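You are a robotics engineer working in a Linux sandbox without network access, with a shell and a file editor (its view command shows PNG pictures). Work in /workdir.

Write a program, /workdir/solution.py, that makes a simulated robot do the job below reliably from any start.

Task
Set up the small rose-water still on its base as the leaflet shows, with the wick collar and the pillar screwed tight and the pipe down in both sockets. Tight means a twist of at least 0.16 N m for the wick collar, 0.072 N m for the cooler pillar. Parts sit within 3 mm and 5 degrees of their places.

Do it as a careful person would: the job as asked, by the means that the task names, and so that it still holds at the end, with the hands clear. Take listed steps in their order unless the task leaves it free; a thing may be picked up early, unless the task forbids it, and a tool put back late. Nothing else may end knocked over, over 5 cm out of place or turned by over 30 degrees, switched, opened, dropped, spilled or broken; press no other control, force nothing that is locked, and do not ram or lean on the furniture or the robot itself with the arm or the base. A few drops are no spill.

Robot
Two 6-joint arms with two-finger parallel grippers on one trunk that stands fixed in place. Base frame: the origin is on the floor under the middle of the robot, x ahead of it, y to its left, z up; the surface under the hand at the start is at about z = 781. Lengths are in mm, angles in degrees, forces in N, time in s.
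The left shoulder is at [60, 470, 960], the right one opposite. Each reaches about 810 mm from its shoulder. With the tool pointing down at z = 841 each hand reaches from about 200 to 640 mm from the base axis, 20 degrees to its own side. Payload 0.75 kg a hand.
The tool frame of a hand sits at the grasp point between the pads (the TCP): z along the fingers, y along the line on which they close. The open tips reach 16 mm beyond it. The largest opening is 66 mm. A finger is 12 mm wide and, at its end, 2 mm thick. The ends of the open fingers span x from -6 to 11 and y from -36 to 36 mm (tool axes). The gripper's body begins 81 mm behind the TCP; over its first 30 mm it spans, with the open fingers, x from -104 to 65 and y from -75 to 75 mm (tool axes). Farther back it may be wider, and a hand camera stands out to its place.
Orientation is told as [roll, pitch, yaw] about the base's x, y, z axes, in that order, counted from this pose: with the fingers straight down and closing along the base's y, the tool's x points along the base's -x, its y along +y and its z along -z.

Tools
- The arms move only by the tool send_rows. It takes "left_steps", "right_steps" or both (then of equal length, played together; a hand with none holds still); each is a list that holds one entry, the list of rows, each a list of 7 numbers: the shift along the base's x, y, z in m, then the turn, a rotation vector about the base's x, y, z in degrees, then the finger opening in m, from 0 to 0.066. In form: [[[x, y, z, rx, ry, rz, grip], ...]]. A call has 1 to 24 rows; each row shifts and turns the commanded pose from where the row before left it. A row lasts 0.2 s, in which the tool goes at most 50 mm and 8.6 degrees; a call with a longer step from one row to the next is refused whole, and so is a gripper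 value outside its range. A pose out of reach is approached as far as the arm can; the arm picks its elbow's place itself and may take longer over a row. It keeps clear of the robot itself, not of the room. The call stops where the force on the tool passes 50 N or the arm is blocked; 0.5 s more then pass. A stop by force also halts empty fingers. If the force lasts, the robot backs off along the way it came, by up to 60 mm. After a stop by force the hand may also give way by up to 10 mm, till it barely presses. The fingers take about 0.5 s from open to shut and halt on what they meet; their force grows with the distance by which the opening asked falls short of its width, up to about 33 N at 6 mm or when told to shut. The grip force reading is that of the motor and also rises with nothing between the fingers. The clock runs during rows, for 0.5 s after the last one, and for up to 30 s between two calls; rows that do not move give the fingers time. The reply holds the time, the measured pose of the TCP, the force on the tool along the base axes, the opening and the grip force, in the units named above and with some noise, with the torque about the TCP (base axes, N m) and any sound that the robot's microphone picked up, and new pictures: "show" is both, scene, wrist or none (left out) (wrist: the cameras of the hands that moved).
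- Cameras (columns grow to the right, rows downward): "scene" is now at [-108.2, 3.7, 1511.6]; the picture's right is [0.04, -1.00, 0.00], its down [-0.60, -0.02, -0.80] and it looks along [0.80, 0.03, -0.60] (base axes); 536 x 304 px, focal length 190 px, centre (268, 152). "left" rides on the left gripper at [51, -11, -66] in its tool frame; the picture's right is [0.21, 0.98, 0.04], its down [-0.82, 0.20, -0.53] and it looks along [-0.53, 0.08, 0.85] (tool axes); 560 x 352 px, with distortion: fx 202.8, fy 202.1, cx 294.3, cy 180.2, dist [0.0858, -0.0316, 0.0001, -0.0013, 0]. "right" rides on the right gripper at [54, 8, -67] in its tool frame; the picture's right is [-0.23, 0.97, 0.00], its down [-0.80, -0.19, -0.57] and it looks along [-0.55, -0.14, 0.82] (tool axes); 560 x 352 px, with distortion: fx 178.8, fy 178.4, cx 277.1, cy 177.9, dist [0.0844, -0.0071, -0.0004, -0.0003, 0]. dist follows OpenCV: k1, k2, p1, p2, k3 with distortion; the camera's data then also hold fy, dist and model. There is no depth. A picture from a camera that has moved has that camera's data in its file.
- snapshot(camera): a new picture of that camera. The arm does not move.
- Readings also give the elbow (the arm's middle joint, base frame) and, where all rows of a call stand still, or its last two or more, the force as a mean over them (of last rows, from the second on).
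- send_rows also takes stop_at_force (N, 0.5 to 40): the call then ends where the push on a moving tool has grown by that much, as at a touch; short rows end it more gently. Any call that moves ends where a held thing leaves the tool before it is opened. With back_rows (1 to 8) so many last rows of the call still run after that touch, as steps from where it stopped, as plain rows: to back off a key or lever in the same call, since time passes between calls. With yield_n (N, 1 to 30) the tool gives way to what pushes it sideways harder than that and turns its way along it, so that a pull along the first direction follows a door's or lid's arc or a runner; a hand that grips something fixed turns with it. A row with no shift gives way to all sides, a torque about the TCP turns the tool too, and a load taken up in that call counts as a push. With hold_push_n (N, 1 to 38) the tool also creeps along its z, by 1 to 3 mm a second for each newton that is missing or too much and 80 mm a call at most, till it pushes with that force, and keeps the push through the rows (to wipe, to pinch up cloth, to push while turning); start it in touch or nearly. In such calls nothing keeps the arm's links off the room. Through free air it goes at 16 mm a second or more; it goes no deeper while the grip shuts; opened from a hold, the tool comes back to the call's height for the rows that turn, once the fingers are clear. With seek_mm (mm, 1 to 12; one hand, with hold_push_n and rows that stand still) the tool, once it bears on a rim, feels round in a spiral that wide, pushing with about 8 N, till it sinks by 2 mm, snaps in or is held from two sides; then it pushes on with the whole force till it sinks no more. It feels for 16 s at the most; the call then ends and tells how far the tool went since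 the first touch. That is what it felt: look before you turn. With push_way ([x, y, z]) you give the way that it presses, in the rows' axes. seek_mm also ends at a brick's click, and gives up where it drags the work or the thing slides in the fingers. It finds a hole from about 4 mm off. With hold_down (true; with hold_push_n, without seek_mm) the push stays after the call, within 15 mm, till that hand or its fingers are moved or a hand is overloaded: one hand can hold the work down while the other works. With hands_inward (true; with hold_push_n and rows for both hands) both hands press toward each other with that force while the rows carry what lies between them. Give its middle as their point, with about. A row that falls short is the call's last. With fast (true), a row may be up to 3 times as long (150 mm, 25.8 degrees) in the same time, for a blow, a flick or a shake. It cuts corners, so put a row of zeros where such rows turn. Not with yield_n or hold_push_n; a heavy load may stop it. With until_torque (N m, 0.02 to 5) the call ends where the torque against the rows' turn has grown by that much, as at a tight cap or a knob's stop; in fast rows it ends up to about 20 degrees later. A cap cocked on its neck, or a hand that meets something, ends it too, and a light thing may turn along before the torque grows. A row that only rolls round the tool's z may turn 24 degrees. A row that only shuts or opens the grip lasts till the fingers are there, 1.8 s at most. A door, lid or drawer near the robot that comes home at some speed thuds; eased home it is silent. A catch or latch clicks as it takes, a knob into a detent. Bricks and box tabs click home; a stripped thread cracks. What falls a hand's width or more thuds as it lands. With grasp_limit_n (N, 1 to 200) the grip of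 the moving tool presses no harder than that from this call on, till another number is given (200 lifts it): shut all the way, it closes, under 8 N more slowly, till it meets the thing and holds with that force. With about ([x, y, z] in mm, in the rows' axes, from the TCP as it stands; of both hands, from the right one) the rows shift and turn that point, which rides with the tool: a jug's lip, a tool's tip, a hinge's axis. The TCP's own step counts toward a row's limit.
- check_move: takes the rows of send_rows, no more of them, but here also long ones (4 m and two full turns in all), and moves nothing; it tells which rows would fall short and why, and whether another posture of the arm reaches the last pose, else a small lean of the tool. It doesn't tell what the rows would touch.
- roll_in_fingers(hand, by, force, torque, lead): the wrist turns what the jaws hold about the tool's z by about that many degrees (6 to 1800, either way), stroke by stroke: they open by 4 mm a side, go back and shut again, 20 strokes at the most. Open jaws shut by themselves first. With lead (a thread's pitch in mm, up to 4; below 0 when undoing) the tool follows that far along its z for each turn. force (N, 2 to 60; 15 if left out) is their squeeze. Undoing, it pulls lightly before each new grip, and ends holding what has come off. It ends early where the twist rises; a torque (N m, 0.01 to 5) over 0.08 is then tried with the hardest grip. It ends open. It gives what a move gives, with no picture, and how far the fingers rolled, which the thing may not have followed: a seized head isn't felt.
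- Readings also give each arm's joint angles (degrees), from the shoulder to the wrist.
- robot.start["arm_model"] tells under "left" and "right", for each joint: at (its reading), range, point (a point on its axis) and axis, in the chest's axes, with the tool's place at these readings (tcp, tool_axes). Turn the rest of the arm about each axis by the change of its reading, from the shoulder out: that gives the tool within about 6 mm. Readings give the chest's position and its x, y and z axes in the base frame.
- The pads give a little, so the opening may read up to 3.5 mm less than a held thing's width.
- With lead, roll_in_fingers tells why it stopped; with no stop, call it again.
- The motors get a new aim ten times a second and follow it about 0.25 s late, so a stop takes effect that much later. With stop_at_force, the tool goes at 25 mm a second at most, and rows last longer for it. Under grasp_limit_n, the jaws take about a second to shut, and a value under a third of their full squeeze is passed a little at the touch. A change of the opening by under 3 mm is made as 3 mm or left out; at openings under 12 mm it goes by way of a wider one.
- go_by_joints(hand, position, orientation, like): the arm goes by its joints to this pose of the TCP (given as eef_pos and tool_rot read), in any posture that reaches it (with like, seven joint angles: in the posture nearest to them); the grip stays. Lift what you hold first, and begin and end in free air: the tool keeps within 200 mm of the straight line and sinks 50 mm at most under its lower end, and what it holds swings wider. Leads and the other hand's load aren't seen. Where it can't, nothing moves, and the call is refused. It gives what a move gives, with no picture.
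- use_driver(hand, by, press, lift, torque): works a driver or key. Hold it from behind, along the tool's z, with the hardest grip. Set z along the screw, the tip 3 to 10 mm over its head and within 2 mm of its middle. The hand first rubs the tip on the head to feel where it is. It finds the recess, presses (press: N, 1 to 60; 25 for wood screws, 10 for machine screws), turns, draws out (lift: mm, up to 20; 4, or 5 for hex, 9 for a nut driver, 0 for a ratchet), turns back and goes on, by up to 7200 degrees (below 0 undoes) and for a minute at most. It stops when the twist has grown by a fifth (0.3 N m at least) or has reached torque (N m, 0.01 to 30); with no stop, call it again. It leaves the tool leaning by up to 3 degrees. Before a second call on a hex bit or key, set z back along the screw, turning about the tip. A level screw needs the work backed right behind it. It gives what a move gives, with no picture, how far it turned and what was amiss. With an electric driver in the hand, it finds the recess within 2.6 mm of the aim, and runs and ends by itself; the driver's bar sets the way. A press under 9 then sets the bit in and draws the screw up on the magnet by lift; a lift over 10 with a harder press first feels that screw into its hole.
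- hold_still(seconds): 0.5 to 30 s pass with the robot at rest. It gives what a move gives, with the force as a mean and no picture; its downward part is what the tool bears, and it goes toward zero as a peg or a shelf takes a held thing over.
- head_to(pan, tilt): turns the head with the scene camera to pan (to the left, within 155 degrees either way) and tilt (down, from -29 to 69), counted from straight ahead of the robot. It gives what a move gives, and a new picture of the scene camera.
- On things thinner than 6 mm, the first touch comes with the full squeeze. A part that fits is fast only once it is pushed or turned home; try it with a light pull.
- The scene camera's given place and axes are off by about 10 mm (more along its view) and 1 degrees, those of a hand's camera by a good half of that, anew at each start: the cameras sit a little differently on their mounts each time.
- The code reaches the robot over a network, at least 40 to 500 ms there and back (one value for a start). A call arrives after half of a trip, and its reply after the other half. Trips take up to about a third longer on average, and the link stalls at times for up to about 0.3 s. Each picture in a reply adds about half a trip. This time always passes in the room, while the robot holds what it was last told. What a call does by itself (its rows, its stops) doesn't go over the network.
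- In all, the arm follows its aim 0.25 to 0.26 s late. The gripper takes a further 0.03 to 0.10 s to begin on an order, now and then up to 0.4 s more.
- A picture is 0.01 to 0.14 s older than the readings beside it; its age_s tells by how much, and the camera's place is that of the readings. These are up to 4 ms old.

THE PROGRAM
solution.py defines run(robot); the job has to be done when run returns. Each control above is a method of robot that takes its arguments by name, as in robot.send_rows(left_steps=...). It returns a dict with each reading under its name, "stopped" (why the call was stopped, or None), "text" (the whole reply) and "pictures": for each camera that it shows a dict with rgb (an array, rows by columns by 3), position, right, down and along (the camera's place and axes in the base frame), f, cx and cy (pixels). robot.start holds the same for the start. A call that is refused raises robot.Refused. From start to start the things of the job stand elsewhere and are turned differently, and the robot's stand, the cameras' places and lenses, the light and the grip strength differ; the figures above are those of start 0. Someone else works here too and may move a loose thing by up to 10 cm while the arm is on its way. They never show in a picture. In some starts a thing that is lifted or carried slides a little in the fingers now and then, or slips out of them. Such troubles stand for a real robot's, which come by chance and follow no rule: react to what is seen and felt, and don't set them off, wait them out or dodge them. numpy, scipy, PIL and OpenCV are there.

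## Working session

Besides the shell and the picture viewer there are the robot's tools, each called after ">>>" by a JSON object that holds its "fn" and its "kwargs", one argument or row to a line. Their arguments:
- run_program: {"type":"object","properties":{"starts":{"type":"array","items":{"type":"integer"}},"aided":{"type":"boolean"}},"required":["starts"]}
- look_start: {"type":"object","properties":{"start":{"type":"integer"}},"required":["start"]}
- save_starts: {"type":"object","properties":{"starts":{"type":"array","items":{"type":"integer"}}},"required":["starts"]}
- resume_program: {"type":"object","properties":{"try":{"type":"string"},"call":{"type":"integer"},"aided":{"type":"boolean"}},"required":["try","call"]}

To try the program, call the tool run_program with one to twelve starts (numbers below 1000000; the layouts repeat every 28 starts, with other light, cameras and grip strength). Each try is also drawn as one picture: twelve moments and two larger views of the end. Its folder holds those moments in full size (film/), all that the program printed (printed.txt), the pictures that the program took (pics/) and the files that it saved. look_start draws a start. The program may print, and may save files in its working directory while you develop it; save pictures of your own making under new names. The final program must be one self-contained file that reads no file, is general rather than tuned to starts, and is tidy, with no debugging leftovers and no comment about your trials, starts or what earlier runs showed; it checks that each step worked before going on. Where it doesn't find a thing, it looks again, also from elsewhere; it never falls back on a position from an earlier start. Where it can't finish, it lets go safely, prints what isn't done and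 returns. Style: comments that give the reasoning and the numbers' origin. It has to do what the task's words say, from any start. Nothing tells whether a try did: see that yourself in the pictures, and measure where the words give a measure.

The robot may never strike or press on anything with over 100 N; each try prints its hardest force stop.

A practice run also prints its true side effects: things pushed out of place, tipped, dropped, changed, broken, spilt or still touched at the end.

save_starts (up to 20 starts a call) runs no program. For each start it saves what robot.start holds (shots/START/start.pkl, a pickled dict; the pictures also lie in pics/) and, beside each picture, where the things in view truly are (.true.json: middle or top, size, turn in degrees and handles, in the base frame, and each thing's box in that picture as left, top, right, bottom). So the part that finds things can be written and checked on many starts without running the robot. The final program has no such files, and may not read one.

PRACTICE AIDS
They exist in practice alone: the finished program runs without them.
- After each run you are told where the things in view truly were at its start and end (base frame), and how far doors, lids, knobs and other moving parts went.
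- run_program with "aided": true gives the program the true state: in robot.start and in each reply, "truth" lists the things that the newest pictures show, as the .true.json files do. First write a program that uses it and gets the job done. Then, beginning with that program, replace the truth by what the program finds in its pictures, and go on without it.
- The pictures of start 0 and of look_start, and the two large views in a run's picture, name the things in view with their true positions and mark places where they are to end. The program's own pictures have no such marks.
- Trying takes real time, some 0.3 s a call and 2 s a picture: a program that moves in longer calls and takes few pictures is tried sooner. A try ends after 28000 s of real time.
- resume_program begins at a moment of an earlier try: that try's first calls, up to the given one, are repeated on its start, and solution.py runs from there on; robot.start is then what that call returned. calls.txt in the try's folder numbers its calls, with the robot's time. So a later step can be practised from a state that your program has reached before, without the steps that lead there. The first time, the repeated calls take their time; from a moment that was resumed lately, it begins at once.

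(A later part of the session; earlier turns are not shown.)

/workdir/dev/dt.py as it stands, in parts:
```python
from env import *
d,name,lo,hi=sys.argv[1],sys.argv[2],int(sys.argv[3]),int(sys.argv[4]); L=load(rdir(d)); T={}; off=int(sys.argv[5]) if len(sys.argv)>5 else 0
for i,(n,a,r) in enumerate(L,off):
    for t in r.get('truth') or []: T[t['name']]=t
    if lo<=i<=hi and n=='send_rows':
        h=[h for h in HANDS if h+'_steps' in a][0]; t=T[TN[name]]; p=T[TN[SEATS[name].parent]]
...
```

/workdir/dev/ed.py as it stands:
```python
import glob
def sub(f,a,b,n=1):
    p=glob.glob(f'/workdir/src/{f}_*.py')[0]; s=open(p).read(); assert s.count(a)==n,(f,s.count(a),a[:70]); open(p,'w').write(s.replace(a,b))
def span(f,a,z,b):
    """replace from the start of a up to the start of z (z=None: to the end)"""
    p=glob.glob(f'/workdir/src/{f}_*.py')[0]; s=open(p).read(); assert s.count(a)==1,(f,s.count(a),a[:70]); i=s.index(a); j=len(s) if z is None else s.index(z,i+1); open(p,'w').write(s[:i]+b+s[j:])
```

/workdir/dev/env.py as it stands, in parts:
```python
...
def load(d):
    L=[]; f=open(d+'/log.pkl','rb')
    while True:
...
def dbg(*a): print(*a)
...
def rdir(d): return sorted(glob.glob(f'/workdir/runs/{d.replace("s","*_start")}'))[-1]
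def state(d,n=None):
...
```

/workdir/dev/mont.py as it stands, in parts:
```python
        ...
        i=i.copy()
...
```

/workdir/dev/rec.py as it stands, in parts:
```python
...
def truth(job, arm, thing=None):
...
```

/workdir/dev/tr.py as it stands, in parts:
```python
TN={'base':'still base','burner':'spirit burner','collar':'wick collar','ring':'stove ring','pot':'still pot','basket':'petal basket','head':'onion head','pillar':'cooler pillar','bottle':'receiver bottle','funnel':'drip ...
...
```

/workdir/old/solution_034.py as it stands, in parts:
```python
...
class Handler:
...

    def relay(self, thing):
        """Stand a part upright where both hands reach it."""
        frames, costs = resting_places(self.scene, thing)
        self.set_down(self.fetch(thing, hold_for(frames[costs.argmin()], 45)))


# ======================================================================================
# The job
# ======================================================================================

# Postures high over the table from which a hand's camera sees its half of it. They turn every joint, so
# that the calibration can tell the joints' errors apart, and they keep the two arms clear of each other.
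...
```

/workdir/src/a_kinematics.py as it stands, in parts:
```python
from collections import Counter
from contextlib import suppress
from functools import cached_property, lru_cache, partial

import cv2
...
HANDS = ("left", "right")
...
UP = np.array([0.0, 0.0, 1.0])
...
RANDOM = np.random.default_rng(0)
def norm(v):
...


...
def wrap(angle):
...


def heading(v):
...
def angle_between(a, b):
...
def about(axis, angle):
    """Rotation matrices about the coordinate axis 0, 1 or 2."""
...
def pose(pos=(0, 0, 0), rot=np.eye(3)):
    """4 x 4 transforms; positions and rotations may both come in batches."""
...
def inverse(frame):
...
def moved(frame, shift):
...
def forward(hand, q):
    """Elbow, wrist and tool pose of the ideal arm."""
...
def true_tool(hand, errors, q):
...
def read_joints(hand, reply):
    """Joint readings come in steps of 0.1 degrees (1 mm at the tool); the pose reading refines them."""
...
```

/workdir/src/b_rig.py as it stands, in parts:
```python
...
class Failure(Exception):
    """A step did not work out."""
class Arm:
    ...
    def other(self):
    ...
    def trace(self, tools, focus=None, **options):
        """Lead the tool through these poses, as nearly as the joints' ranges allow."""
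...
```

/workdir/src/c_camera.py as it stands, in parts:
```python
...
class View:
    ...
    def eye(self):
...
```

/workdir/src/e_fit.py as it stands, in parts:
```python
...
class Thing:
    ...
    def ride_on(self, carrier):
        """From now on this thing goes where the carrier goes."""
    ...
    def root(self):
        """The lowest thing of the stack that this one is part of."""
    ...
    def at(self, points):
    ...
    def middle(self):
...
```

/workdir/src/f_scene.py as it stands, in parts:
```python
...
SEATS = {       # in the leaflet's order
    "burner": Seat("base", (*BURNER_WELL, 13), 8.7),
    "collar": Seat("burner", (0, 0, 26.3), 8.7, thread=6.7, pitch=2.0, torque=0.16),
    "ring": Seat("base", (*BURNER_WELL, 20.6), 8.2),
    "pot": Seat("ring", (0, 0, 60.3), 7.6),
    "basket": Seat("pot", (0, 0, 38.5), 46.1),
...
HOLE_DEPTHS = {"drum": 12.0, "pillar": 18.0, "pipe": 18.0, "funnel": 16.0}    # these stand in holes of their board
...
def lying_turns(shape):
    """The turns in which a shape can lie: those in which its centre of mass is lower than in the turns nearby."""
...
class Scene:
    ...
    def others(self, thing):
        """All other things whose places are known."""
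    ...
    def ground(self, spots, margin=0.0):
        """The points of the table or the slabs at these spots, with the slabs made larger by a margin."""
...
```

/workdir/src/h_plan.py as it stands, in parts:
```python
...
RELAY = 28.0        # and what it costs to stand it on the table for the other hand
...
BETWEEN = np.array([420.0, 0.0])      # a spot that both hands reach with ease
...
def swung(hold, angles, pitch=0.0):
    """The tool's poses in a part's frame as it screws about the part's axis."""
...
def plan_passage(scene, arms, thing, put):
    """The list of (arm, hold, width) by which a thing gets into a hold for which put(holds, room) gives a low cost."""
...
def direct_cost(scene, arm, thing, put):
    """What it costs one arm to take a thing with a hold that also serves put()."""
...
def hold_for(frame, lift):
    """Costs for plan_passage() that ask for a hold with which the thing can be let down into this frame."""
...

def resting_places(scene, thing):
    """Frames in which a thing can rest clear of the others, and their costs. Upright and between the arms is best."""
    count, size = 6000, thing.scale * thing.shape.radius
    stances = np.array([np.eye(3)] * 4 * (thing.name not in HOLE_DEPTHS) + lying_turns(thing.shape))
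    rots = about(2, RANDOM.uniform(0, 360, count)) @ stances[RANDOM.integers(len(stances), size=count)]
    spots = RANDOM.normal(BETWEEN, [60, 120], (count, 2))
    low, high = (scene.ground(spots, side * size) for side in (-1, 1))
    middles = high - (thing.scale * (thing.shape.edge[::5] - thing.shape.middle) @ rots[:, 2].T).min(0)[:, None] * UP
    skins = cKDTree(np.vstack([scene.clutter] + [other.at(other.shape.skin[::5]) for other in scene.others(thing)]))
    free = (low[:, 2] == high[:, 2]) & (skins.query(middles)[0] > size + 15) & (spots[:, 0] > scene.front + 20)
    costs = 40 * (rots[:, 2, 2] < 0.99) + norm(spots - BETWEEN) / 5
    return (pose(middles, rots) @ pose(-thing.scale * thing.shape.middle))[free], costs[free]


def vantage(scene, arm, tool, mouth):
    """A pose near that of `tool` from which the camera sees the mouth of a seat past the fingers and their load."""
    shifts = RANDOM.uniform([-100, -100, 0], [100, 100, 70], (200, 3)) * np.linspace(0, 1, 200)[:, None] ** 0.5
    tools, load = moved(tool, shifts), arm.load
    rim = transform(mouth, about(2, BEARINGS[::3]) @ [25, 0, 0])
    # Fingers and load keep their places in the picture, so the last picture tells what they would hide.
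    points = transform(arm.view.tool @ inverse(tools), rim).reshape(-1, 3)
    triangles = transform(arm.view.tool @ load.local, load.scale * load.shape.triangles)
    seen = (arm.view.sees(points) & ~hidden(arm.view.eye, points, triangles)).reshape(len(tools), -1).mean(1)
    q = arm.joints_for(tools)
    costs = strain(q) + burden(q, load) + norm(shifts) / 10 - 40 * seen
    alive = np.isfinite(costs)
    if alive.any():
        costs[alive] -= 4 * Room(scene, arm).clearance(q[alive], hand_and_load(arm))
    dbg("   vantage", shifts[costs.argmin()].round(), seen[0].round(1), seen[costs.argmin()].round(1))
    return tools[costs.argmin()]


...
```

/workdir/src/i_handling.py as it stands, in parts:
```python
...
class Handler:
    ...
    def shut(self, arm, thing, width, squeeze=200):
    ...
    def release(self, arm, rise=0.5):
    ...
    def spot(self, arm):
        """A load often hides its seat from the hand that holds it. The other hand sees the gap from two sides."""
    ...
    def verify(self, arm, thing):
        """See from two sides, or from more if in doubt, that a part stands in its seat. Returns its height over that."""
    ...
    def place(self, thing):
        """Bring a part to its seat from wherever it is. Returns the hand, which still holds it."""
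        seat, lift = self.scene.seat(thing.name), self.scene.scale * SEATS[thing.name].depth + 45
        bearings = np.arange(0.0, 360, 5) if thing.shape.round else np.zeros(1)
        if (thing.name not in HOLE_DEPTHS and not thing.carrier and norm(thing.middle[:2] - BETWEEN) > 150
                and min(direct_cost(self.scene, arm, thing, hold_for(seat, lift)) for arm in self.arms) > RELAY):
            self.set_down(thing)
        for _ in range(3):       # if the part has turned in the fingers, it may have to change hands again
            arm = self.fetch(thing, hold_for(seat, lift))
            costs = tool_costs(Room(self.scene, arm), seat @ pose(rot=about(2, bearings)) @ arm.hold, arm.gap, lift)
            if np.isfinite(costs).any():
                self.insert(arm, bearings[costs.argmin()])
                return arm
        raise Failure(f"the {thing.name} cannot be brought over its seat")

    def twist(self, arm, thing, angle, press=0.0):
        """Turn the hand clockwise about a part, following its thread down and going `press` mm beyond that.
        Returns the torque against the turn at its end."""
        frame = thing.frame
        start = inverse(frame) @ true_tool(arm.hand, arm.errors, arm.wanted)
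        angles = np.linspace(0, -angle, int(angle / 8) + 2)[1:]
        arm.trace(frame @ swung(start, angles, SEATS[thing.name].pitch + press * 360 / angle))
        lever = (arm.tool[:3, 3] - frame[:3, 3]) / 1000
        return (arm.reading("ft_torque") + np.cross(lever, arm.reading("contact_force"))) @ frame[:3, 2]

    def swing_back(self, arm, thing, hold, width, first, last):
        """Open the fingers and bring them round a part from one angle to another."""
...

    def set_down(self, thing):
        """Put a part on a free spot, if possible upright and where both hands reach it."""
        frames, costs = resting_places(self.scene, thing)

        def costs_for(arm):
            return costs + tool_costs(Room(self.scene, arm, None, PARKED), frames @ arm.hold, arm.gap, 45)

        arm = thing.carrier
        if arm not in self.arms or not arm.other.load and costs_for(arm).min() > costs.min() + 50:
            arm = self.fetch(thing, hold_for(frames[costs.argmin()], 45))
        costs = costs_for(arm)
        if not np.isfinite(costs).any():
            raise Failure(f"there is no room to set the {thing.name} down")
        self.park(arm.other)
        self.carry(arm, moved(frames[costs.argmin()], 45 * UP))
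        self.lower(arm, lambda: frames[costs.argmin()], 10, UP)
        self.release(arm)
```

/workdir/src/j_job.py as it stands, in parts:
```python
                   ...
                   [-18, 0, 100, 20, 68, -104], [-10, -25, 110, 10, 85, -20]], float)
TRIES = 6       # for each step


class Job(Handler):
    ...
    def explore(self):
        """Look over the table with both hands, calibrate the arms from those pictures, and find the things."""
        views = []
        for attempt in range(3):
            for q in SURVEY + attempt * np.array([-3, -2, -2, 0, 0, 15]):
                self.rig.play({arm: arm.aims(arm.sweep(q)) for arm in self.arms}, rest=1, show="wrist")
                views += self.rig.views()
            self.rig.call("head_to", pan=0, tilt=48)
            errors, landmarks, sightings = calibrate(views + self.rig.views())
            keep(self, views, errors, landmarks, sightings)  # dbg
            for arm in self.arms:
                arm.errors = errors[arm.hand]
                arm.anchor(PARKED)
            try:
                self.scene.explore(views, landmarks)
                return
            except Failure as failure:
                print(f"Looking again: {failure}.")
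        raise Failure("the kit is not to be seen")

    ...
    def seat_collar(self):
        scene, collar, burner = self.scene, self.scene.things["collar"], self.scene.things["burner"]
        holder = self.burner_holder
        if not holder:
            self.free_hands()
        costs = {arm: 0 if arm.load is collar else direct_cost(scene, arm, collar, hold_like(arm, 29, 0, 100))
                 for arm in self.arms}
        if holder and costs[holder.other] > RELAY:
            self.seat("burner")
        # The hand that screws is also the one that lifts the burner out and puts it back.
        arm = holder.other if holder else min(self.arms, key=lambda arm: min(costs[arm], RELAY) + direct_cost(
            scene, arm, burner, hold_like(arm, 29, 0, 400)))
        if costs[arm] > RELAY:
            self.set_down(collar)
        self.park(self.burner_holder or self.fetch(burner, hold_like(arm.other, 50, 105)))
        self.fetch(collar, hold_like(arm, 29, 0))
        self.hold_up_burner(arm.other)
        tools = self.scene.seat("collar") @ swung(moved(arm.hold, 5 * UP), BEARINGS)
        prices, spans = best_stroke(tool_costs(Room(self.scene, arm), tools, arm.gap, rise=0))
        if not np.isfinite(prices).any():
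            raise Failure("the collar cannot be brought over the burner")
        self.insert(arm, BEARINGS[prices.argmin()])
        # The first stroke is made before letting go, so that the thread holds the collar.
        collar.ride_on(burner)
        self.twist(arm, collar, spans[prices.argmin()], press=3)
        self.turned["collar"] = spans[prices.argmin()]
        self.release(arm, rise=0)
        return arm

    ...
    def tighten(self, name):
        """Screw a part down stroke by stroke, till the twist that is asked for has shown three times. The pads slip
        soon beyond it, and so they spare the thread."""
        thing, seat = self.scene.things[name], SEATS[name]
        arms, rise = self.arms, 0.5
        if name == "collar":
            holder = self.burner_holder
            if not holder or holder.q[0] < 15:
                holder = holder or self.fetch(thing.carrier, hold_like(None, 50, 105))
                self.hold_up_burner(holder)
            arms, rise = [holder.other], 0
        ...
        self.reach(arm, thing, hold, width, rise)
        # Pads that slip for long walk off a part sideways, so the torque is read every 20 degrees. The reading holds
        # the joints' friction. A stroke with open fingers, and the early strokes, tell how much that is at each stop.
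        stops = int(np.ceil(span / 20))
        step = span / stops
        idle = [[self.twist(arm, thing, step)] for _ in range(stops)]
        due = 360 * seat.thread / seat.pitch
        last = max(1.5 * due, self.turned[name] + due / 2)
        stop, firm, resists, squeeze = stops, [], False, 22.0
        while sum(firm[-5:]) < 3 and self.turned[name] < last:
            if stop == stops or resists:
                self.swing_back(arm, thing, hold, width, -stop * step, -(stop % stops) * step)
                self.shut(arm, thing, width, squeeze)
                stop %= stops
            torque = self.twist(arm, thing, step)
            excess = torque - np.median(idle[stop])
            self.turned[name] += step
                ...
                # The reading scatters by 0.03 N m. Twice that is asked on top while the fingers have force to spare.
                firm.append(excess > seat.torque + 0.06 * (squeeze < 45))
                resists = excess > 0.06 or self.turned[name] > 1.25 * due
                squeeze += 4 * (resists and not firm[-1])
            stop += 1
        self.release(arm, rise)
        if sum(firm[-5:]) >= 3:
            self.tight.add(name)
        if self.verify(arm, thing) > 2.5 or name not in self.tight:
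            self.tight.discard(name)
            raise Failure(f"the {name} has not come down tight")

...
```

View /workdir/dev/m1.png

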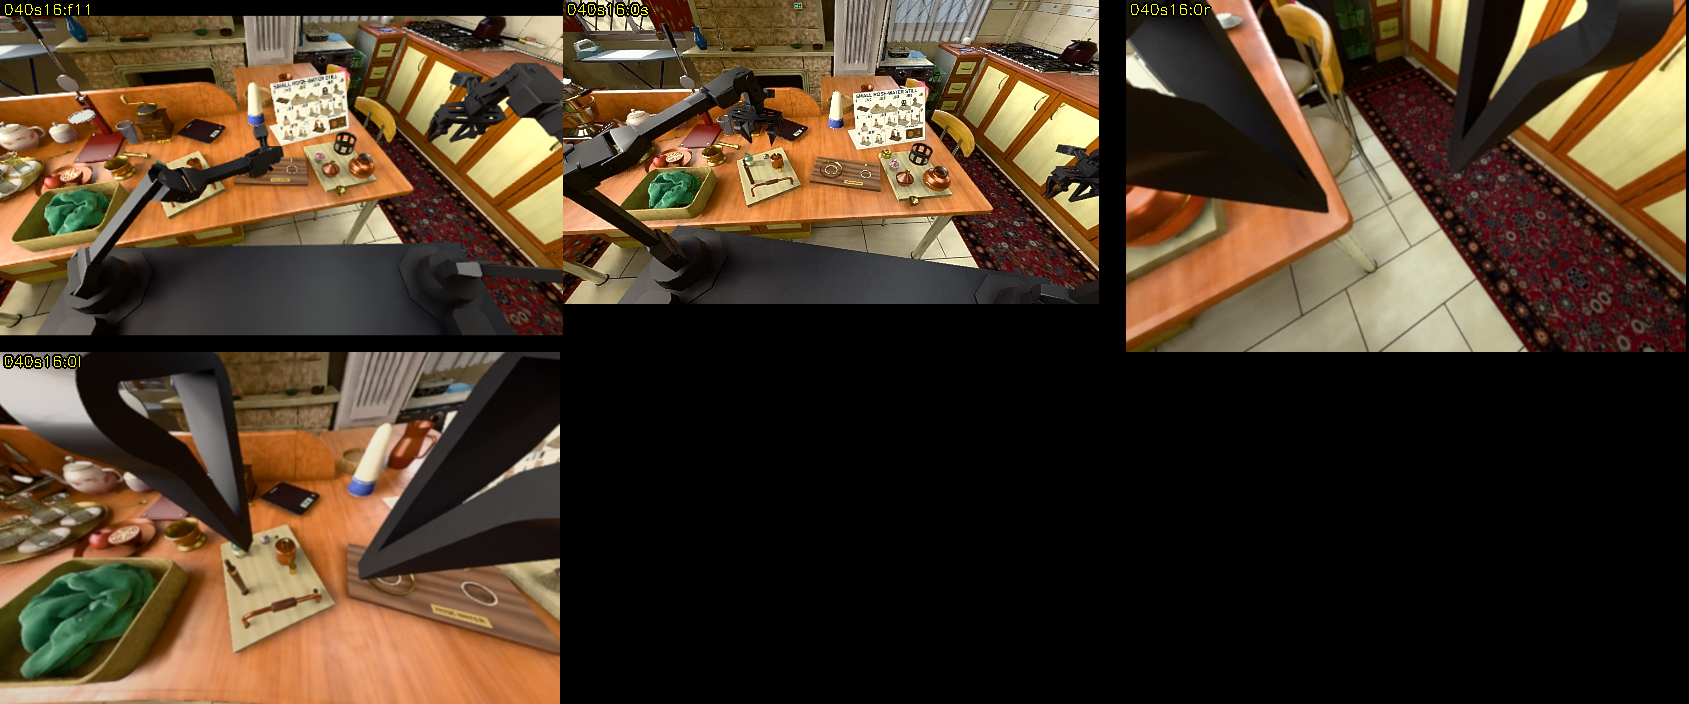

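```bash
cd /workdir/dev; grep strokes ../runs/040_start{2,5,14,17,20,24,3}/dbg.txt | cut -c14-; python3 dt.py 040s5 pillar 722 748 | cut -c1-170; awk '/tighten pillar/{f=1} f&&/stroke /{printf "%s:%s(%s) ", $2,$4,$5}' ../runs/040_start5/dbg.txt | cut -c1-1500
```

```text
tart2/dbg.txt:  strokes 10.0 left 5.0 19.0 220.0
tart2/dbg.txt:  strokes 42.1 right 55.0 113.0 40.0
tart5/dbg.txt:  strokes 9.7 left 5.0 19.0 220.0
tart5/dbg.txt:  strokes 21.3 right 50.0 119.0 90.0
tart14/dbg.txt:  strokes 9.6 left 5.0 19.0 210.0
tart14/dbg.txt:  strokes 25.5 right 55.0 112.0 80.0
tart17/dbg.txt:  strokes 10.6 left 0.0 19.0 190.0
tart17/dbg.txt:  strokes 12.0 right 35.0 118.0 140.0
tart20/dbg.txt:  strokes 9.6 left 5.0 19.0 210.0
tart20/dbg.txt:  strokes 39.4 right 55.0 73.0 50.0
tart24/dbg.txt:  strokes 9.6 left 5.0 19.0 190.0
tart24/dbg.txt:  strokes 12.6 right 35.0 118.0 130.0
tart3/dbg.txt:  strokes 9.6 left 5.0 19.0 220.0
tart3/dbg.txt:  strokes 11.6 left 5.0 19.0 210.0
tart3/dbg.txt:  strokes 20.9 right 45.0 115.0 80.0
722 r [573.5 -78.6 913.1] [  2.3 -48.5  18.3] F [2. 1. 2.] T [ 0.07 -0.07  0.08] 31.6 [560. -68. 882.] -154.0 0 | [529.  39. 795.] 0
724 r [569.4 -82.3 912.5] [  2.6 -48.4  17.2] F [12.  9. -4.] T [ 0.21 -0.04  0.15] 31.6 [560. -68. 882.] -154.0 0 | [529.  39. 795.] 0
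725 r [567.5 -85.  912.8] [  2.  -48.2  17.3] F [10.  9. -5.] T [ 0.28 -0.06  0.15] 31.6 [560. -68. 882.] -154.0 0 | [529.  39. 795.] 0
726 r [568.1 -87.1 911.4] [  1.7 -48.1  17.5] F [ 9. 10. -4.] T [-0.08  0.01 -0.04] 31.6 [560. -68. 882.] -154.0 0 | [529.  39. 795.] 0
727 r [567.6 -87.6 910.5] [  1.5 -48.   17.7] F [11. 11.  0.] T [-0.33  0.17 -0.26] 16.4 [560. -68. 882.] -154.0 0 | [529.  39. 795.] 0
728 r [564.6 -86.7 907.8] [ -0.1 -46.5   1.3] F [ -9. -12.   0.] T [ 0.21 -0.01  0.31] 16.4 [559. -68. 882.] -154.0 0 | [529.  39. 795.] 0
729 r [563.9 -85.5 908. ] [  0.5 -46.6   0.6] F [-4. -5.  2.] T [0.   0.06 0.  ] 31.6 [559. -68. 882.] -154.0 0 | [529.  39. 795.] 0
730 r [565.  -84.4 909.2] [  0.5 -46.7   0.7] F [-10. -11.   1.] T [ 0.08 -0.09  0.1 ] 31.6 [559. -68. 882.] -154.0 0 | [529.  39. 795.] 0
732 r [564.2 -84.  910.2] [  0.9 -47.    0. ] F [ 1. -0.  2.] T [ 0.24 -0.04  0.21] 31.6 [559. -68. 882.] -154.0 0 | [529.  39. 795.] 0
733 r [563.1 -85.5 908.2] [  0.6 -46.6  -0.2] F [2. 2. 2.] T [ 0.14 -0.11  0.23] 31.6 [559. -68. 882.] -154.0 0 | [529.  39. 795.] 0
734 r [563.6 -87.7 907.7] [  0.2 -46.4  -0.1] F [-3. -4.  1.] T [ 0.24 -0.03  0.21] 31.6 [559. -68. 882.] -154.0 0 | [529.  39. 795.] 0
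735 r [563.5 -87.8 907.6] [  0.4 -46.3  -0.3] F [-7. -7.  0.] T [ 0.   -0.1   0.05] 31.6 [559. -68. 882.] -154.0 0 | [529.  39. 795.] 0
736 r [563.4 -86.8 907.6] [  0.5 -46.4  -0.4] F [-0. -1. -0.] T [-0.02  0.12  0.03] 16.4 [559. -69. 882.] -155.0 0 | [529.  38. 795.] 0
737 r [560.5 -84.5 906.1] [ -1.6 -45.4 -14.9] F [-10. -13.   1.] T [ 0.11 -0.06  0.39] 16.4 [559. -69. 882.] -155.0 0 | [529.  38. 795.] 0
738 r [560.7 -84.8 908.1] [ -0.8 -45.6 -16.5] F [ -9. -11.   1.] T [-0.13 -0.01 -0.08] 31.2 [559. -69. 882.] -154.0 0 | [529.  38. 795.] 0
739 r [569.3 -81.1 928.8] [  0.7 -53.1  72.8] F [-12.  -6.   1.] T [-0.07 -0.16 -0.18] 31.2 [559. -69. 882.] -154.0 0 | [529.  38. 795.] 0
741 r [570.1 -79.2 930.3] [  0.5 -53.4  73.6] F [-13.  -6.   1.] T [-0.01 -0.21 -0.24] 31.2 [559. -69. 882.] -154.0 0 | [529.  38. 795.] 0
742 r [569.8 -75.1 926.7] [  0.8 -53.2  73.8] F [-13.  -6.   0.] T [ 0.05 -0.13 -0.22] 31.2 [559. -69. 882.] -154.0 0 | [529.  38. 795.] 0
743 r [569.6 -75.4 926.5] [  1.3 -53.2  73.5] F [-6. -2.  1.] T [ 0.03 -0.2  -0.23] 31.2 [559. -69. 882.] -154.0 0 | [529.  38. 795.] 0
744 r [569.4 -75.4 926.4] [  1.4 -53.2  73.5] F [-4. -1.  2.] T [-0.09 -0.21 -0.29] 16.0 [559. -69. 882.] -154.0 0 | [529.  38. 795.] 0
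745 r [568.9 -76.5 921.7] [  3.3 -51.8  53.9] F [17. 10. -4.] T [0.09 0.12 0.21] 14.8 [557. -69. 882.] -155.0 0 | [528.  38. 795.] 0
746 r [568.9 -81.  915.4] [  3.5 -49.2  34.3] F [17. 12. -4.] T [-0.02  0.31  0.13] 13.7 [554. -70. 882.] -156.0 0 | [526.  37. 795.] 0
747 r [569.3 -86.1 912.8] [  1.7 -48.   17.2] F [-5. -8.  1.] T [ 0.26 -0.08  0.2 ] 13.3 [552. -70. 882.] -156.0 0 | [525.  37. 795.] 0
748 r [570.1 -86.4 913.2] [  1.5 -48.1  17.1] F [1. 1. 1.] T [ 0.01  0.05 -0.03] 31.2 [552. -70. 882.] -156.0 0 | [525.  37. 795.] 0
18:0.043(22.0) 36:0.111(22.0) 54:-0.014(22.0) 72:0.028(22.0) 90:-0.132(22.0) 108:0.05(22.0) 126:-0.002(22.0) 144:-0.073(22.0) 162:-0.114(22.0) 180:-0.1(22.0) 198:0.061(22.0) 216:0.02(22.0) 234:-0.037(22.0) 252:-0.153(22.0) 270:0.027(22.0) 288:0.043(22.0) 306:0.001(22.0) 324:-0.074(22.0) 342:-0.04(22.0) 360:-0.015(22.0) 378:0.029(22.0) 396:-0.003(22.0) 414:0.028(22.0) 432:-0.003(22.0) 450:-0.036(22.0) 468:0.008(22.0) 486:-0.037(22.0) 504:0.027(22.0) 522:0.032(22.0) 540:0.048(22.0) 558:0.016(22.0) 576:0.008(22.0) 594:-0.019(22.0) 612:0.04(22.0) 630:0.031(22.0) 648:0.022(22.0) 666:0.028(22.0) 684:-0.039(22.0) 702:0.032(22.0) 720:-0.004(22.0) 738:0.01(22.0) 756:0.001(22.0) 774:-0.017(22.0) 792:-0.026(22.0) 810:0.009(22.0) 828:-0.005(22.0) 846:-0.016(22.0) 864:-0.034(22.0) 882:-0.009(22.0) 900:-0.008(22.0) 918:0.0(22.0) 936:-0.034(22.0) 954:0.004(22.0) 972:0.034(22.0) 990:-0.029(22.0) 1008:0.043(22.0) 1026:-0.033(22.0) 1044:0.018(22.0) 1062:0.001(22.0) 1080:0.0(22.0) 1098:0.011(22.0) 1116:-0.03(22.0) 1134:0.004(22.0) 1152:0.014(22.0) 1170:0.053(22.0) 1188:-0.03(22.0) 1206:-0.048(22.0) 1224:-0.023(22.0) 1242:0.02(22.0) 1260:0.021(22.0) 1278:0.04(22.0) 1296:-0.081(22.0) 1314:0.017(22.0) 1332:0.036(22.0) 1350:0.022(22.0) 1368:0.075(22.0) 1386:-0.004(26.0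) 1404:0.031(26.0) 1422:0.093(26.0) 1440:0.042(30.0) 1458:0.017(30.0) 1476:-0.052(30.0) 1494:-0.029(30.0) 1512:0.041(30.0) 1530:0.082(30.0) 1548:-0.012(34.0) 1566:-0.043(34.0) 1584:0.02(34.0) 1602:0.039(34.0) 1620:0.047(34.0) 1638:-0.
```

```bash
cd /workdir/dev; cat > tw.py <<'E'
from env import *
import re
out={}
for d in sys.argv[1:]:
    lines=open(rdir(d)+'/dbg.txt').read().split('\n'); rows=[]; name=None
    want={}
    for k,l in enumerate(lines):
        if l.startswith('== '): name=l.split()[2]
        if l.startswith('   stroke ') and lines[k+1].split()[0]=='TRUE':
            w=l.split(); want[int(lines[k+1].split()[1])]=(name,*map(float,w[1:6]))
    f=open(rdir(d)+'/log.pkl','rb'); T={}; i=-1; prev=None
    while i<max(want):
        n,a,r=pickle.load(f); i+=1; old=dict(T)
        for t in r.get('truth') or []: T[t['name']]=t
        if i in want:
            name=want[i][0]; h=[h for h in HANDS if h+'_steps' in a][0]; q=read_joints(h,r); tool=forward(h,q)[2]
            rel=lambda T: T[TN[name]]['yaw']-T[TN[SEATS[name].parent]]['yaw']
            rows.append(dict(name=name,call=i,turned=want[i][1],tq=want[i][2],ex=want[i][3],sq=want[i][4],stop=want[i][5],dy=wrap(rel(T)-rel(old)),F=np.array(r[h+'_contact_force']),M=np.array(r[h+'_ft_torque']),tool=tool,q=q,gap=r[h+'_finger_gap'],h=h,F0=np.array(prev[h+'_contact_force']),M0=np.array(prev[h+'_ft_torque']),tool0=forward(h,read_joints(h,prev))[2]))
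        if n!='snapshot': prev=r
    out[d]=rows
pickle.dump(out,open('/tmp/tw.pkl','wb'))
E
python3 tw.py 040s2 040s3 040s5 040s14 040s17 040s20 040s24 039s13 039s18; cat > tw2.py <<'E'
from env import *
out=pickle.load(open('/tmp/tw.pkl','rb'))
for d,rows in out.items():
    R=[r for r in rows if r['name']=='pillar']; step=R[1]['turned']-R[0]['turned']
    dy=np.array([r['dy'] for r in R]); tr=np.array([r['turned'] for r in R]); st=np.array([r['stop'] for r in R]); tight=(np.abs(dy)<3)&(tr>900); free=np.abs(dy)>0.6*step
    s=f"{d} n {len(R)} true turn {-dy.sum():.0f} first tight at {tr[tight][0] if tight.any() else 0:.0f} end {tr[-1]:.0f} tilt {angle_between(R[0]['tool'][:3,2],-UP):.0f} "
    for nm,v in (('Tz',np.array([r['tq'] for r in R])),('J6',np.array([r['M']@r['tool'][:3,2]/r['tool'][2,2] for r in R]))):
        e=v-np.array([np.median(v[free&(st==k)]) for k in st])
        s+=f"| {nm} free sd {e[free].std():.3f} late {e[free][-8:].mean():.3f} tight {e[tight].mean():.3f}+-{e[tight].std():.3f} "
    print(s)
E
python3 tw2.py
```

```text
040s2 n 90 true turn 1730 first tight at 1780 end 1800 tilt 54 | Tz free sd 0.038 late 0.032 tight 0.320+-0.059 | J6 free sd 0.117 late -0.052 tight 0.150+-0.112 
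040s3 n 64 true turn 1221 first tight at 1260 end 1280 tilt 46 | Tz free sd 0.024 late 0.010 tight 0.261+-0.036 | J6 free sd 0.071 late 0.092 tight 0.303+-0.064 
040s5 n 103 true turn 1597 first tight at 1656 end 1854 tilt 52 | Tz free sd 0.032 late 0.005 tight 0.093+-0.118 | J6 free sd 0.056 late 0.013 tight 0.124+-0.096 
040s14 n 81 true turn 1423 first tight at 1480 end 1620 tilt 56 | Tz free sd 0.033 late -0.007 tight 0.119+-0.045 | J6 free sd 0.056 late 0.040 tight 0.180+-0.077 
040s17 n 79 true turn 1512 first tight at 1560 end 1580 tilt 38 | Tz free sd 0.065 late 0.063 tight 0.535+-0.020 | J6 free sd 0.084 late -0.001 tight 0.338+-0.047 
040s20 n 102 true turn 1611 first tight at 1650 end 1700 tilt 54 | Tz free sd 0.032 late 0.012 tight 0.219+-0.069 | J6 free sd 0.075 late 0.016 tight 0.171+-0.074 
040s24 n 84 true turn 1497 first tight at 1541 end 1560 tilt 30 | Tz free sd 0.042 late 0.014 tight 0.301+-0.019 | J6 free sd 0.067 late 0.025 tight 0.267+-0.024 
039s13 n 68 true turn 1316 first tight at 1300 end 1360 tilt 55 | Tz free sd 0.026 late 0.014 tight 0.178+-0.049 | J6 free sd 0.047 late 0.010 tight 0.189+-0.100 
039s18 n 88 true turn 1679 first tight at 1720 end 1760 tilt 1 | Tz free sd 0.027 late -0.007 tight 0.176+-0.035 | J6 free sd 0.026 late -0.011 tight 0.181+-0.040 
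```

```bash
cd /workdir/dev; cat > tw3.py <<'E'
from env import *
out=pickle.load(open('/tmp/tw.pkl','rb'))
for a in sys.argv[1:]:
    d,n=a.split(':'); R=[r for r in out[d] if r['name']==n]; print(a)
    s=''
    for r in R:
        if r['stop']==0: s+='\n'
        s+=f"{100*r['tq']:4.0f}{'*' if abs(r['dy'])<4 else ' '}"
    print(s, R[-1]['sq'])
E
python3 tw3.py 040s17:pillar 040s5:pillar | paste -s -d'|' | sed 's/|040/\n040/g'; cat > tw4.py <<'E'
from env import *
out=pickle.load(open('/tmp/tw.pkl','rb'))
for d in out:
    R=[r for r in out[d] if r['name']=='collar']; print(d,R[-1]['turned'],R[-1]['sq'],' '.join(f"{100*r['ex']:.0f}" for r in R[-26:]))
E
python3 tw4.py
```

```text
040s17:pillar||  18   10    6    0   14   11   18 |  10   12    5    3    9   16   14 |  16   17    9   10    7   14   14 |  13   11    5    3   12   14   12 |  12   12    7    5   20   16   14 |  15   11    8    4    9   16   21 |  20   10   11    4   12   10   19 |  20   10    4    8   17   22   20 |  17    9    5    9   13   17   23 |  13   13    6   10   12   14   19 |   8   13   -1    8   17   21   69 |  71*  63* 42.0
040s5:pillar||  16   20   11   20   12 |  19   14    5    7    8 |  22   16    7    2   14 |  22   15    2    8   12 |  22   15   10    8    8 |  21   11   12   11   16 |  22   16    8   12   15 |  24   18    5   13   13 |  22   15    7    9   14 |  21   14    4    9   12 |  22   12    8   13   10 |  26   12    9    9   13 |  23   12    8   11   18 |  19   10    5   11   15 |  26    7    9   13   15 |  29   14   11   18   17 |  23   10    5   13   21 |  20   11   10   13   17 |  15   10*  16*  34*  42*|  21*  13*  19*  29*  38*|  19*   5*  26* 42.0
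040s2 1150.0 38.0 5 -9 2 -1 -3 22 0 5 0 3 -0 2 2 3 -3 5 4 -4 -0 6 8 1 13 58 64 74
040s3 1097.0 22.0 5 -5 -1 7 4 -1 -3 2 0 2 5 -3 6 8 3 0 -6 2 -0 -5 13 34 68 53 34 36
040s5 1000.0 30.0 1 -2 -1 -5 -3 3 0 4 3 2 -0 1 1 4 -3 6 -5 -4 2 3 -3 8 13 38 24 46
040s14 1164.0 30.0 1 5 0 -2 2 2 6 2 5 2 9 2 -1 0 1 -2 -1 6 2 8 -0 2 3 24 34 44
040s17 1236.0 34.0 4 2 -0 2 -4 5 9 2 3 6 7 -2 -2 4 4 -3 5 1 2 -3 2 3 15 51 82 64
040s20 935.0 26.0 3 3 5 2 0 -1 4 2 4 4 -6 2 -5 0 -4 0 3 -2 -3 -2 0 -3 16 65 34 58
040s24 1292.0 34.0 2 -4 5 1 5 -7 -6 -3 -5 1 -1 2 4 -2 -4 -7 -4 -7 2 -5 13 42 14 48 12 44
039s13 1060.0 30.0 -8 3 7 -3 2 -2 2 0 -0 -2 2 -0 -0 -1 -4 -2 2 3 0 -1 2 17 38 17 29 59
039s18 1135.0 38.0 8 12 1 4 2 8 -2 5 -6 -1 0 -1 -1 1 -5 3 4 6 7 -2 11 22 17 54 25 58
```

```bash
cd /workdir/dev; python3 - <<'E'
from ed import *
sub('a','from contextlib import suppress\n','from contextlib import suppress\nfrom copy import copy\n')
span('h','def resting_places(','def vantage(','''def resting_places(scene, thing):
    """Frames in which a thing can rest clear of the others, and their costs. Upright and between the arms is best."""
    count = 8000
    stances = np.array([np.eye(3)] * 4 * (thing.name not in HOLE_DEPTHS) + lying_turns(thing.shape))
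    kind = RANDOM.integers(len(stances), size=count)
    edges = thing.scale * (thing.shape.edge - thing.shape.middle) @ np.swapaxes(stances, 1, 2)
    radii, heights = norm(edges[..., :2]).max(1)[kind], -edges[..., 2].min(1)[kind]
    spots = RANDOM.normal(BETWEEN, np.outer(RANDOM.uniform(1, 2.5, count), [60, 120]))
    low, high = (scene.ground(spots, side * (radii + 8)) for side in (-1, 1))
    taken = np.vstack([scene.clutter] + [other.at(other.shape.skin[::5]) for other in scene.others(thing) if not other.root.carrier])
    free = (low[:, 2] == high[:, 2]) & (cKDTree(taken[:, :2]).query(spots)[0] > radii + 15) & (spots[:, 0] > scene.front + 20)
    costs = 40 * (stances[kind, 2, 2] < 0.99) + norm(spots - BETWEEN) / 5
    frames = pose(high + np.outer(heights, UP), about(2, RANDOM.uniform(0, 360, count)) @ stances[kind])
    return frames[free] @ pose(-thing.scale * thing.shape.middle), costs[free]


''')
span('i','    def twist(','        lever = (arm.tool','''    def twist(self, arm, thing, angle, shift=(0, 0, 0)):
        """Turn the hand clockwise about a part, following its thread down, and shift it on the way.
        Returns the torque against the turn at its end."""
        frame = thing.frame
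        start = inverse(frame) @ true_tool(arm.hand, arm.errors, arm.wanted)
        shares = np.linspace(0, 1, int(angle / 8) + 2)[1:]
        arm.trace(moved(frame @ swung(start, -angle * shares, SEATS[thing.name].pitch), np.outer(shares, shift)))
''')
sub('j','spans[prices.argmin()], press=3)','spans[prices.argmin()], -3 * collar.frame[:3, 2])')
span('j','        stop, firm, resists, squeeze =','        if self.verify(arm, thing) > 2.5','''        stop, twists, squeeze, first = stops, [0.0] * 8, 22.0, thing.middle
        while name not in self.tight and self.turned[name] < last:
            resists = twists[-1] > 0.06 or self.turned[name] > 1.25 * due
            if stop == stops or resists:
                squeeze += 4 * (resists and twists[-1] < seat.torque + 0.06)
                self.swing_back(arm, thing, hold, width, -stop * step, -(stop % stops) * step)
                self.shut(arm, thing, width, squeeze)
                stop %= stops
            # Each stroke drags the base a little, so the hand leads it back.
            back = np.clip(first - thing.middle, -5, 5) * [1, 1, 0] * (thing.root.name == "base")
            torque = self.twist(arm, thing, step, back / stops)
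            excess = torque - np.median(idle[stop])
            self.turned[name] += step
            if self.turned[name] < due:
                thing.frame = thing.frame @ pose(-step * seat.pitch / 360 * UP)
            dbg("   stroke", round(self.turned[name]), round(torque, 3), round(excess, 3), squeeze, stop, back.round(1))
            truth(self, arm, thing)  # dbg
            if self.turned[name] < 0.65 * due and (len(idle[stop]) < 2 or excess < seat.torque):
                idle[stop].append(torque)
            else:
                twists.append(excess)
            # The reading scatters by 0.03 N m, so a short run of readings has to show twice that on top.
            if max(np.median(twists[-5:]) - 0.06, np.median(twists[-8:])) > seat.torque:
                self.tight.add(name)
            stop += 1
        self.release(arm, rise)
''')
sub('j','''till the twist that is asked for has shown three times. The pads slip
        soon''','''till the twist that is asked for keeps showing. The pads slip
        soon''')
sub('i','''        if (thing.name not in HOLE_DEPTHS and not thing.carrier and norm(thing.middle[:2] - BETWEEN) > 150
                and min(direct_cost(self.scene, arm, thing, hold_for(seat, lift)) for arm in self.arms) > RELAY):
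            self.set_down(thing)
''','''        if (thing.name not in HOLE_DEPTHS and not thing.carrier and norm(thing.middle[:2] - BETWEEN) > 150
                and min(direct_cost(self.scene, arm, thing, hold_for(seat, lift)) for arm in self.arms) > RELAY):
            self.relay(thing)
''')
sub('i','''    def set_down(self, thing):
        """Put a part on a free spot, if possible upright and where both hands reach it."""
        frames, costs = resting_places(self.scene, thing)
''','''    def relay(self, thing):
        """Stand a part where both hands reach it, if there is such a spot."""
        if resting_places(self.scene, thing)[1].min(initial=np.inf) < 40:
            self.set_down(thing)

    def set_down(self, thing):
        """Put a part on a free spot, if possible upright and where both hands reach it."""
        frames, costs = resting_places(self.scene, thing)
        if not len(frames):
            raise Failure(f"there is no free spot for the {thing.name}")
''')
sub('j','''        if costs[arm] > RELAY:
            self.set_down(collar)''','''        if costs[arm] > RELAY:
            self.relay(collar)''')
E
cat > t1.py <<'E'
from env import *
job=state('040s16',302); sc=job.scene; t=sc.things['ring']; print('front',sc.front,'base',sc.things['base'].middle,heading(sc.things['base'].frame[:3,0]),[(b.frame[:2,3],b.half) for b in sc.boards])
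for n,x in sc.things.items(): print(n,x.middle.round(),end='; ')
f,c=resting_places(sc,t); print(len(f),np.sort(c)[:3],f[c.argmin()][:3,3])
seat=sc.seat('ring'); print([direct_cost(sc,a,t,hold_for(seat,53)) for a in job.arms])
for n in ('ring','pot','basket','head'):
    t=sc.things[n]; seat=sc.seat(n); print([direct_cost(sc,a,t,hold_for(seat,53)) for a in job.arms]); plan_passage(sc,job.arms,t,hold_for(seat,53)); t.frame=seat; t.ride_on(sc.things[SEATS[n].parent])
print([ (k,v['centre'],v['size'],v['yaw']) for k,v in job.rig.robot.truth.items() if 'table' in k])
E
python3 t1.py
```

```text
front 392.22168420411697 base [546.76  25.23 804.29] -91.10413351840873 [(array([ 590.88, -288.04]), array([143.48, 118.94])), (array([488.57, 400.54]), array([146.38, 117.62]))]
base [547.  25. 804.]; burner [548.  99. 818.]; collar [548.  99. 840.]; ring [ 688. -335.  842.]; pot [ 530. -376.  850.]; basket [ 598. -199.  837.]; head [ 514. -235.  847.]; pillar [416. 439. 872.]; bottle [524. 497. 846.]; funnel [ 410. -261.  807.]; drum [520. 351. 839.]; pipe [392. 332. 827.]; 157 [59.03 59.46 59.74] [700.76  91.09 785.03]
[np.float64(inf), np.float64(60.34409160215924)]
[np.float64(inf), np.float64(60.34409160215924)]
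  meet 5.3 [445.  49. 933.] 24.0
ring 31.6 [('right', 4, 40), ('left', 4, 40)]
[np.float64(inf), np.float64(67.69215818820349)]
pot 67.7 [('right', 57, 65)]
[np.float64(inf), np.float64(12.810770048619347)]
basket 12.8 [('right', 11, 60)]
[np.float64(inf), np.float64(13.58588351819192)]
head 13.6 [('right', 22, 70)]
[]
```

```bash
cd /workdir/dev; python3 - <<'E'
from ed import *
span('h','def resting_places(','def vantage(','''def resting_places(scene, thing):
    """Frames in which a thing can rest clear of the others, and their costs. Upright and between the arms is best."""
    count = 25000
    stances = np.array([np.eye(3)] * 4 * (thing.name not in HOLE_DEPTHS) + lying_turns(thing.shape))
    kind = RANDOM.integers(len(stances), size=count)
    edges = thing.scale * (thing.shape.edge - thing.shape.middle) @ np.swapaxes(stances, 1, 2)
    radii, heights = norm(edges[..., :2]).max(1)[kind], -edges[..., 2].min(1)[kind]
    spots = RANDOM.normal(BETWEEN, np.outer(RANDOM.uniform(1, 2.2, count), [60, 120]))
    low, high = (scene.ground(spots, side * (radii + 5)) for side in (-1, 1))
    skins = np.vstack([other.at(other.shape.skin) for other in scene.others(thing) if not other.root.carrier])
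    taken = np.vstack([scene.clutter, skins[skins[:, 2] > scene.ground(skins[:, :2], 1)[:, 2] + 3]])
    free = (low[:, 2] == high[:, 2]) & (cKDTree(taken[:, :2]).query(spots)[0] > radii + 12) & (spots[:, 0] > scene.front + 20)
    costs = 40 * (stances[kind, 2, 2] < 0.99) + norm(spots - BETWEEN) / 5
    frames = pose(high + np.outer(heights, UP), about(2, RANDOM.uniform(0, 360, count)) @ stances[kind])
    return frames[free][:4000] @ pose(-thing.scale * thing.shape.middle), costs[free][:4000]


''')
E
cat > t1.py <<'E'
from env import *
job=state('040s16',302); sc=job.scene
for n in ('ring','pot','basket','head'):
    t=sc.things[n]; seat=sc.seat(n); t0=time.time();f,c=resting_places(sc,t); print(len(f),(c<40).sum(),np.sort(c)[:3],f[c.argmin()][:3,3],time.time()-t0)
    t.frame=f[c.argmin()]; print([direct_cost(sc,a,t,hold_for(seat,53)) for a in job.arms]); t.frame=seat; t.ride_on(sc.things[SEATS[n].parent])
E
python3 t1.py; cat build.py
```

```text
465 118 [20.11 20.41 20.49] [518.45 -20.34 806.01] 0.08588218688964844
[np.float64(4.088284792570711), np.float64(60.32501445660283)]
323 51 [21.51 21.52 21.62] [524.52 -25.46 806.01] 0.08048391342163086
[np.float64(16.819096110466386), np.float64(71.26958509753455)]
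3384 1574 [0.16 0.44 0.45] [420.66   0.46 785.03] 0.08711552619934082
[np.float64(0.4999999999999998), np.float64(13.195476032650184)]
1717 585 [0.21 0.27 0.35] [418.95   0.14 785.03] 0.07776093482971191
[np.float64(0.7721441856041765), np.float64(14.462124674000531)]
import sys,glob,re,dis,builtins,ast
parts=[open(f).read().rstrip('\n') for f in sorted(glob.glob('/workdir/src/*.py'))]
if len(sys.argv)==1: parts=['\n'.join(l for l in p.split('\n') if not(l.endswith('# dbg') or l.lstrip().startswith('dbg('))) for p in parts]
for f in sys.argv[1:]: parts.append(open(f'/workdir/dev/{f}.py').read().rstrip('\n'))
src='\n\n\n'.join(parts)+'\n'; code=compile(src,'solution.py','exec')
import os,tempfile; os.chdir(tempfile.mkdtemp()); G={}; exec(code,G)
def walk(c):
    for i in dis.get_instructions(c):
        if i.opname=='LOAD_GLOBAL' and i.argval not in G and not hasattr(builtins,i.argval): print('UNDEFINED',i.argval,c.co_name)
    for k in c.co_consts:
        if hasattr(k,'co_code'): walk(k)
walk(code)
for n in ast.walk(ast.parse(src)):
    nm=n.name if isinstance(n,(ast.FunctionDef,ast.ClassDef)) else n.id if isinstance(n,ast.Name) and isinstance(n.ctx,ast.Store) else None
    if len(sys.argv)==1 and nm and nm not in('_','run','__init__') and len(re.findall(r'\b'+nm+r'\b',src))<2: print('unused',nm)
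open('/workdir/solution.py','w').write(src)
```

```bash
cd /workdir/dev; python3 - <<'E'
from ed import *
sub('j','''TRIES = 6       # for each step
''','''TRIES = 6       # for each step
MISHAPS = Failure, ValueError, IndexError       # the last two are how numpy tells of an empty search or a singular fit
''')
sub('j','''            except Failure as failure:
                failures[name] += 1
''','''            except MISHAPS as failure:
                failures[name] += 1
                if not isinstance(failure, Failure): dbg(__import__("traceback").format_exc())  # dbg
''')
sub('j','''    except Failure as failure:
        with suppress(Failure):
''','''    except MISHAPS as failure:
        with suppress(*MISHAPS):
''')
E
cd ..; python3 dev/build.py rec; (python3 dev/mock.py 16 > /tmp/o1.txt 2>&1 & python3 dev/mock.py 20 > /tmp/o2.txt 2>&1; wait); cat /tmp/o1.txt /tmp/o2.txt; grep -h -E "spot|near|FAIL" /tmp/mock_16.txt /tmp/mock_20.txt; grep -h pivot /tmp/mock_20.txt | head -20 | tr '\n' ' '
```

```text
## 16
The still is set up.
   1234 sim s 113 s 475 MB; not home: []
## 20
The still is set up.
   1137 sim s 116 s 477 MB; not home: []
   near pillar [  0.79 181.45] [-0.  0. -0.  0.  0. -0.]
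   near base [  0.89 198.12] [-0.1 -0.   0.1 -0.  -0.  -0. ]
   spot [201, 335] 57.0 turn [-0. -0.  0.] shift [ 0.  -0.1  0.3] off [ -0.1   0.3  26.6   0.   -0.1 -10. ]
   near drum [  0.91 323.03] [ 0.  -0.1 -0.  -0.   0.   0. ]
   near pillar [  0.87 185.07] [-0. -0.  0. -0. -0.  0.]
   spot [295, 297] 24.0 turn [ 0. -0. -0.] shift [-0.1  0.2  0.1] off [ 0.  -0.  46.3  0.1  0.   0. ]
   near pipe [  0.92 238.9 ] [-0.  -0.  -0.1  0.  -0.  -0. ]
   near head [  0.89 179.78] [ 0.2 -0.1  0.   0.   0.   0. ]
   near drum [  0.73 640.03] [-0.  -0.1  0.   0.   0.   0. ]
   spot [239, 237] 41.0 turn [0. 0. 0.] shift [-0.1 -0.  -0. ] off [ 0.  -0.  31.3 -0.1 -0.   0.1]
== draw_nearer base call 2 t 0.0
   near pillar [  0.93 148.02] [-0.   0.   0.1 -0.   0.   0. ]
   near base [  0.93 182.79] [-0.   0.1  0.   0.   0.   0. ]
   spot [272, 291] 37.0 turn [-0.   0.1  0. ] shift [ 0.2 -0.  -0. ] off [ -0.2  -0.1  26.3  -0.   -0.  140. ]
   near drum [  0.87 431.92] [ 0. -0.  0.  0.  0.  0.]
   near pillar [  0.9  247.38] [ 0. -0. -0.  0. -0.  0.]
   spot [219, 230] 31.0 turn [-0. -0.  0.] shift [-0.   0.1 -0. ] off [ 0.2  0.  45.3  0.   0.   0.1]
   near pipe [  0.88 214.31] [-0.  0.  0. -0. -0.  0.]
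   near head [  0.79 587.65] [ 0. -0. -0.  0.  0.  0.]
   near drum [  0.82 426.73] [-0.  -0.1  0.   0.  -0.   0. ]
   spot [199, 187] 62.0 turn [-0.   0.1  0.2] shift [ 0.  -0.1 -0. ] off [-0.  -0.  30.6 -0.1 -0.1 -0.1]
   pivot [ 0.  0. -0. -0. -0. -0.]    pivot [ 0.  0.  0. -0. -0. -0.]    pivot [ 0.  0. -0. -0. -0. -0.]    pivot [ 0.  0.  0. -0. -0. -0.]    pivot [ 0. -0. -0.  0.  0. -0.]    pivot [-0.  0. -0. -0. -0. -0.]    pivot [ 0.  0. -0. -0.  0. -0.]    pivot [ 0.  0. -0. -0.  0. -0.]    pivot [ 0.   0.1  0.  -0.  -0.  -0. ]    pivot [ 0.  0.  0. -0.  0. -0.]    pivot [ 0.   0.1  0.  -0.   0.  -0. ]    pivot [ 0.  0. -0. -0.  0. -0.]    pivot [ 0. -0. -0.  0. -0.  0.]    pivot [ 0.  -0.   0.   0.1  0.1 -0. ]    pivot [-0.  -0.   0.   0.  -0.1 -0. ]    pivot [-0.  -0.   0.1  0.   0.  -0. ]    pivot [-0.1 -0.   0.1  0.1 -0.  -0. ]    pivot [-0. -0.  0.  0. -0.  0.]    pivot [-0.1 -0.   0.   0.  -0.  -0. ]    pivot [-0. -0.  0.  0.  0. -0.] 
```

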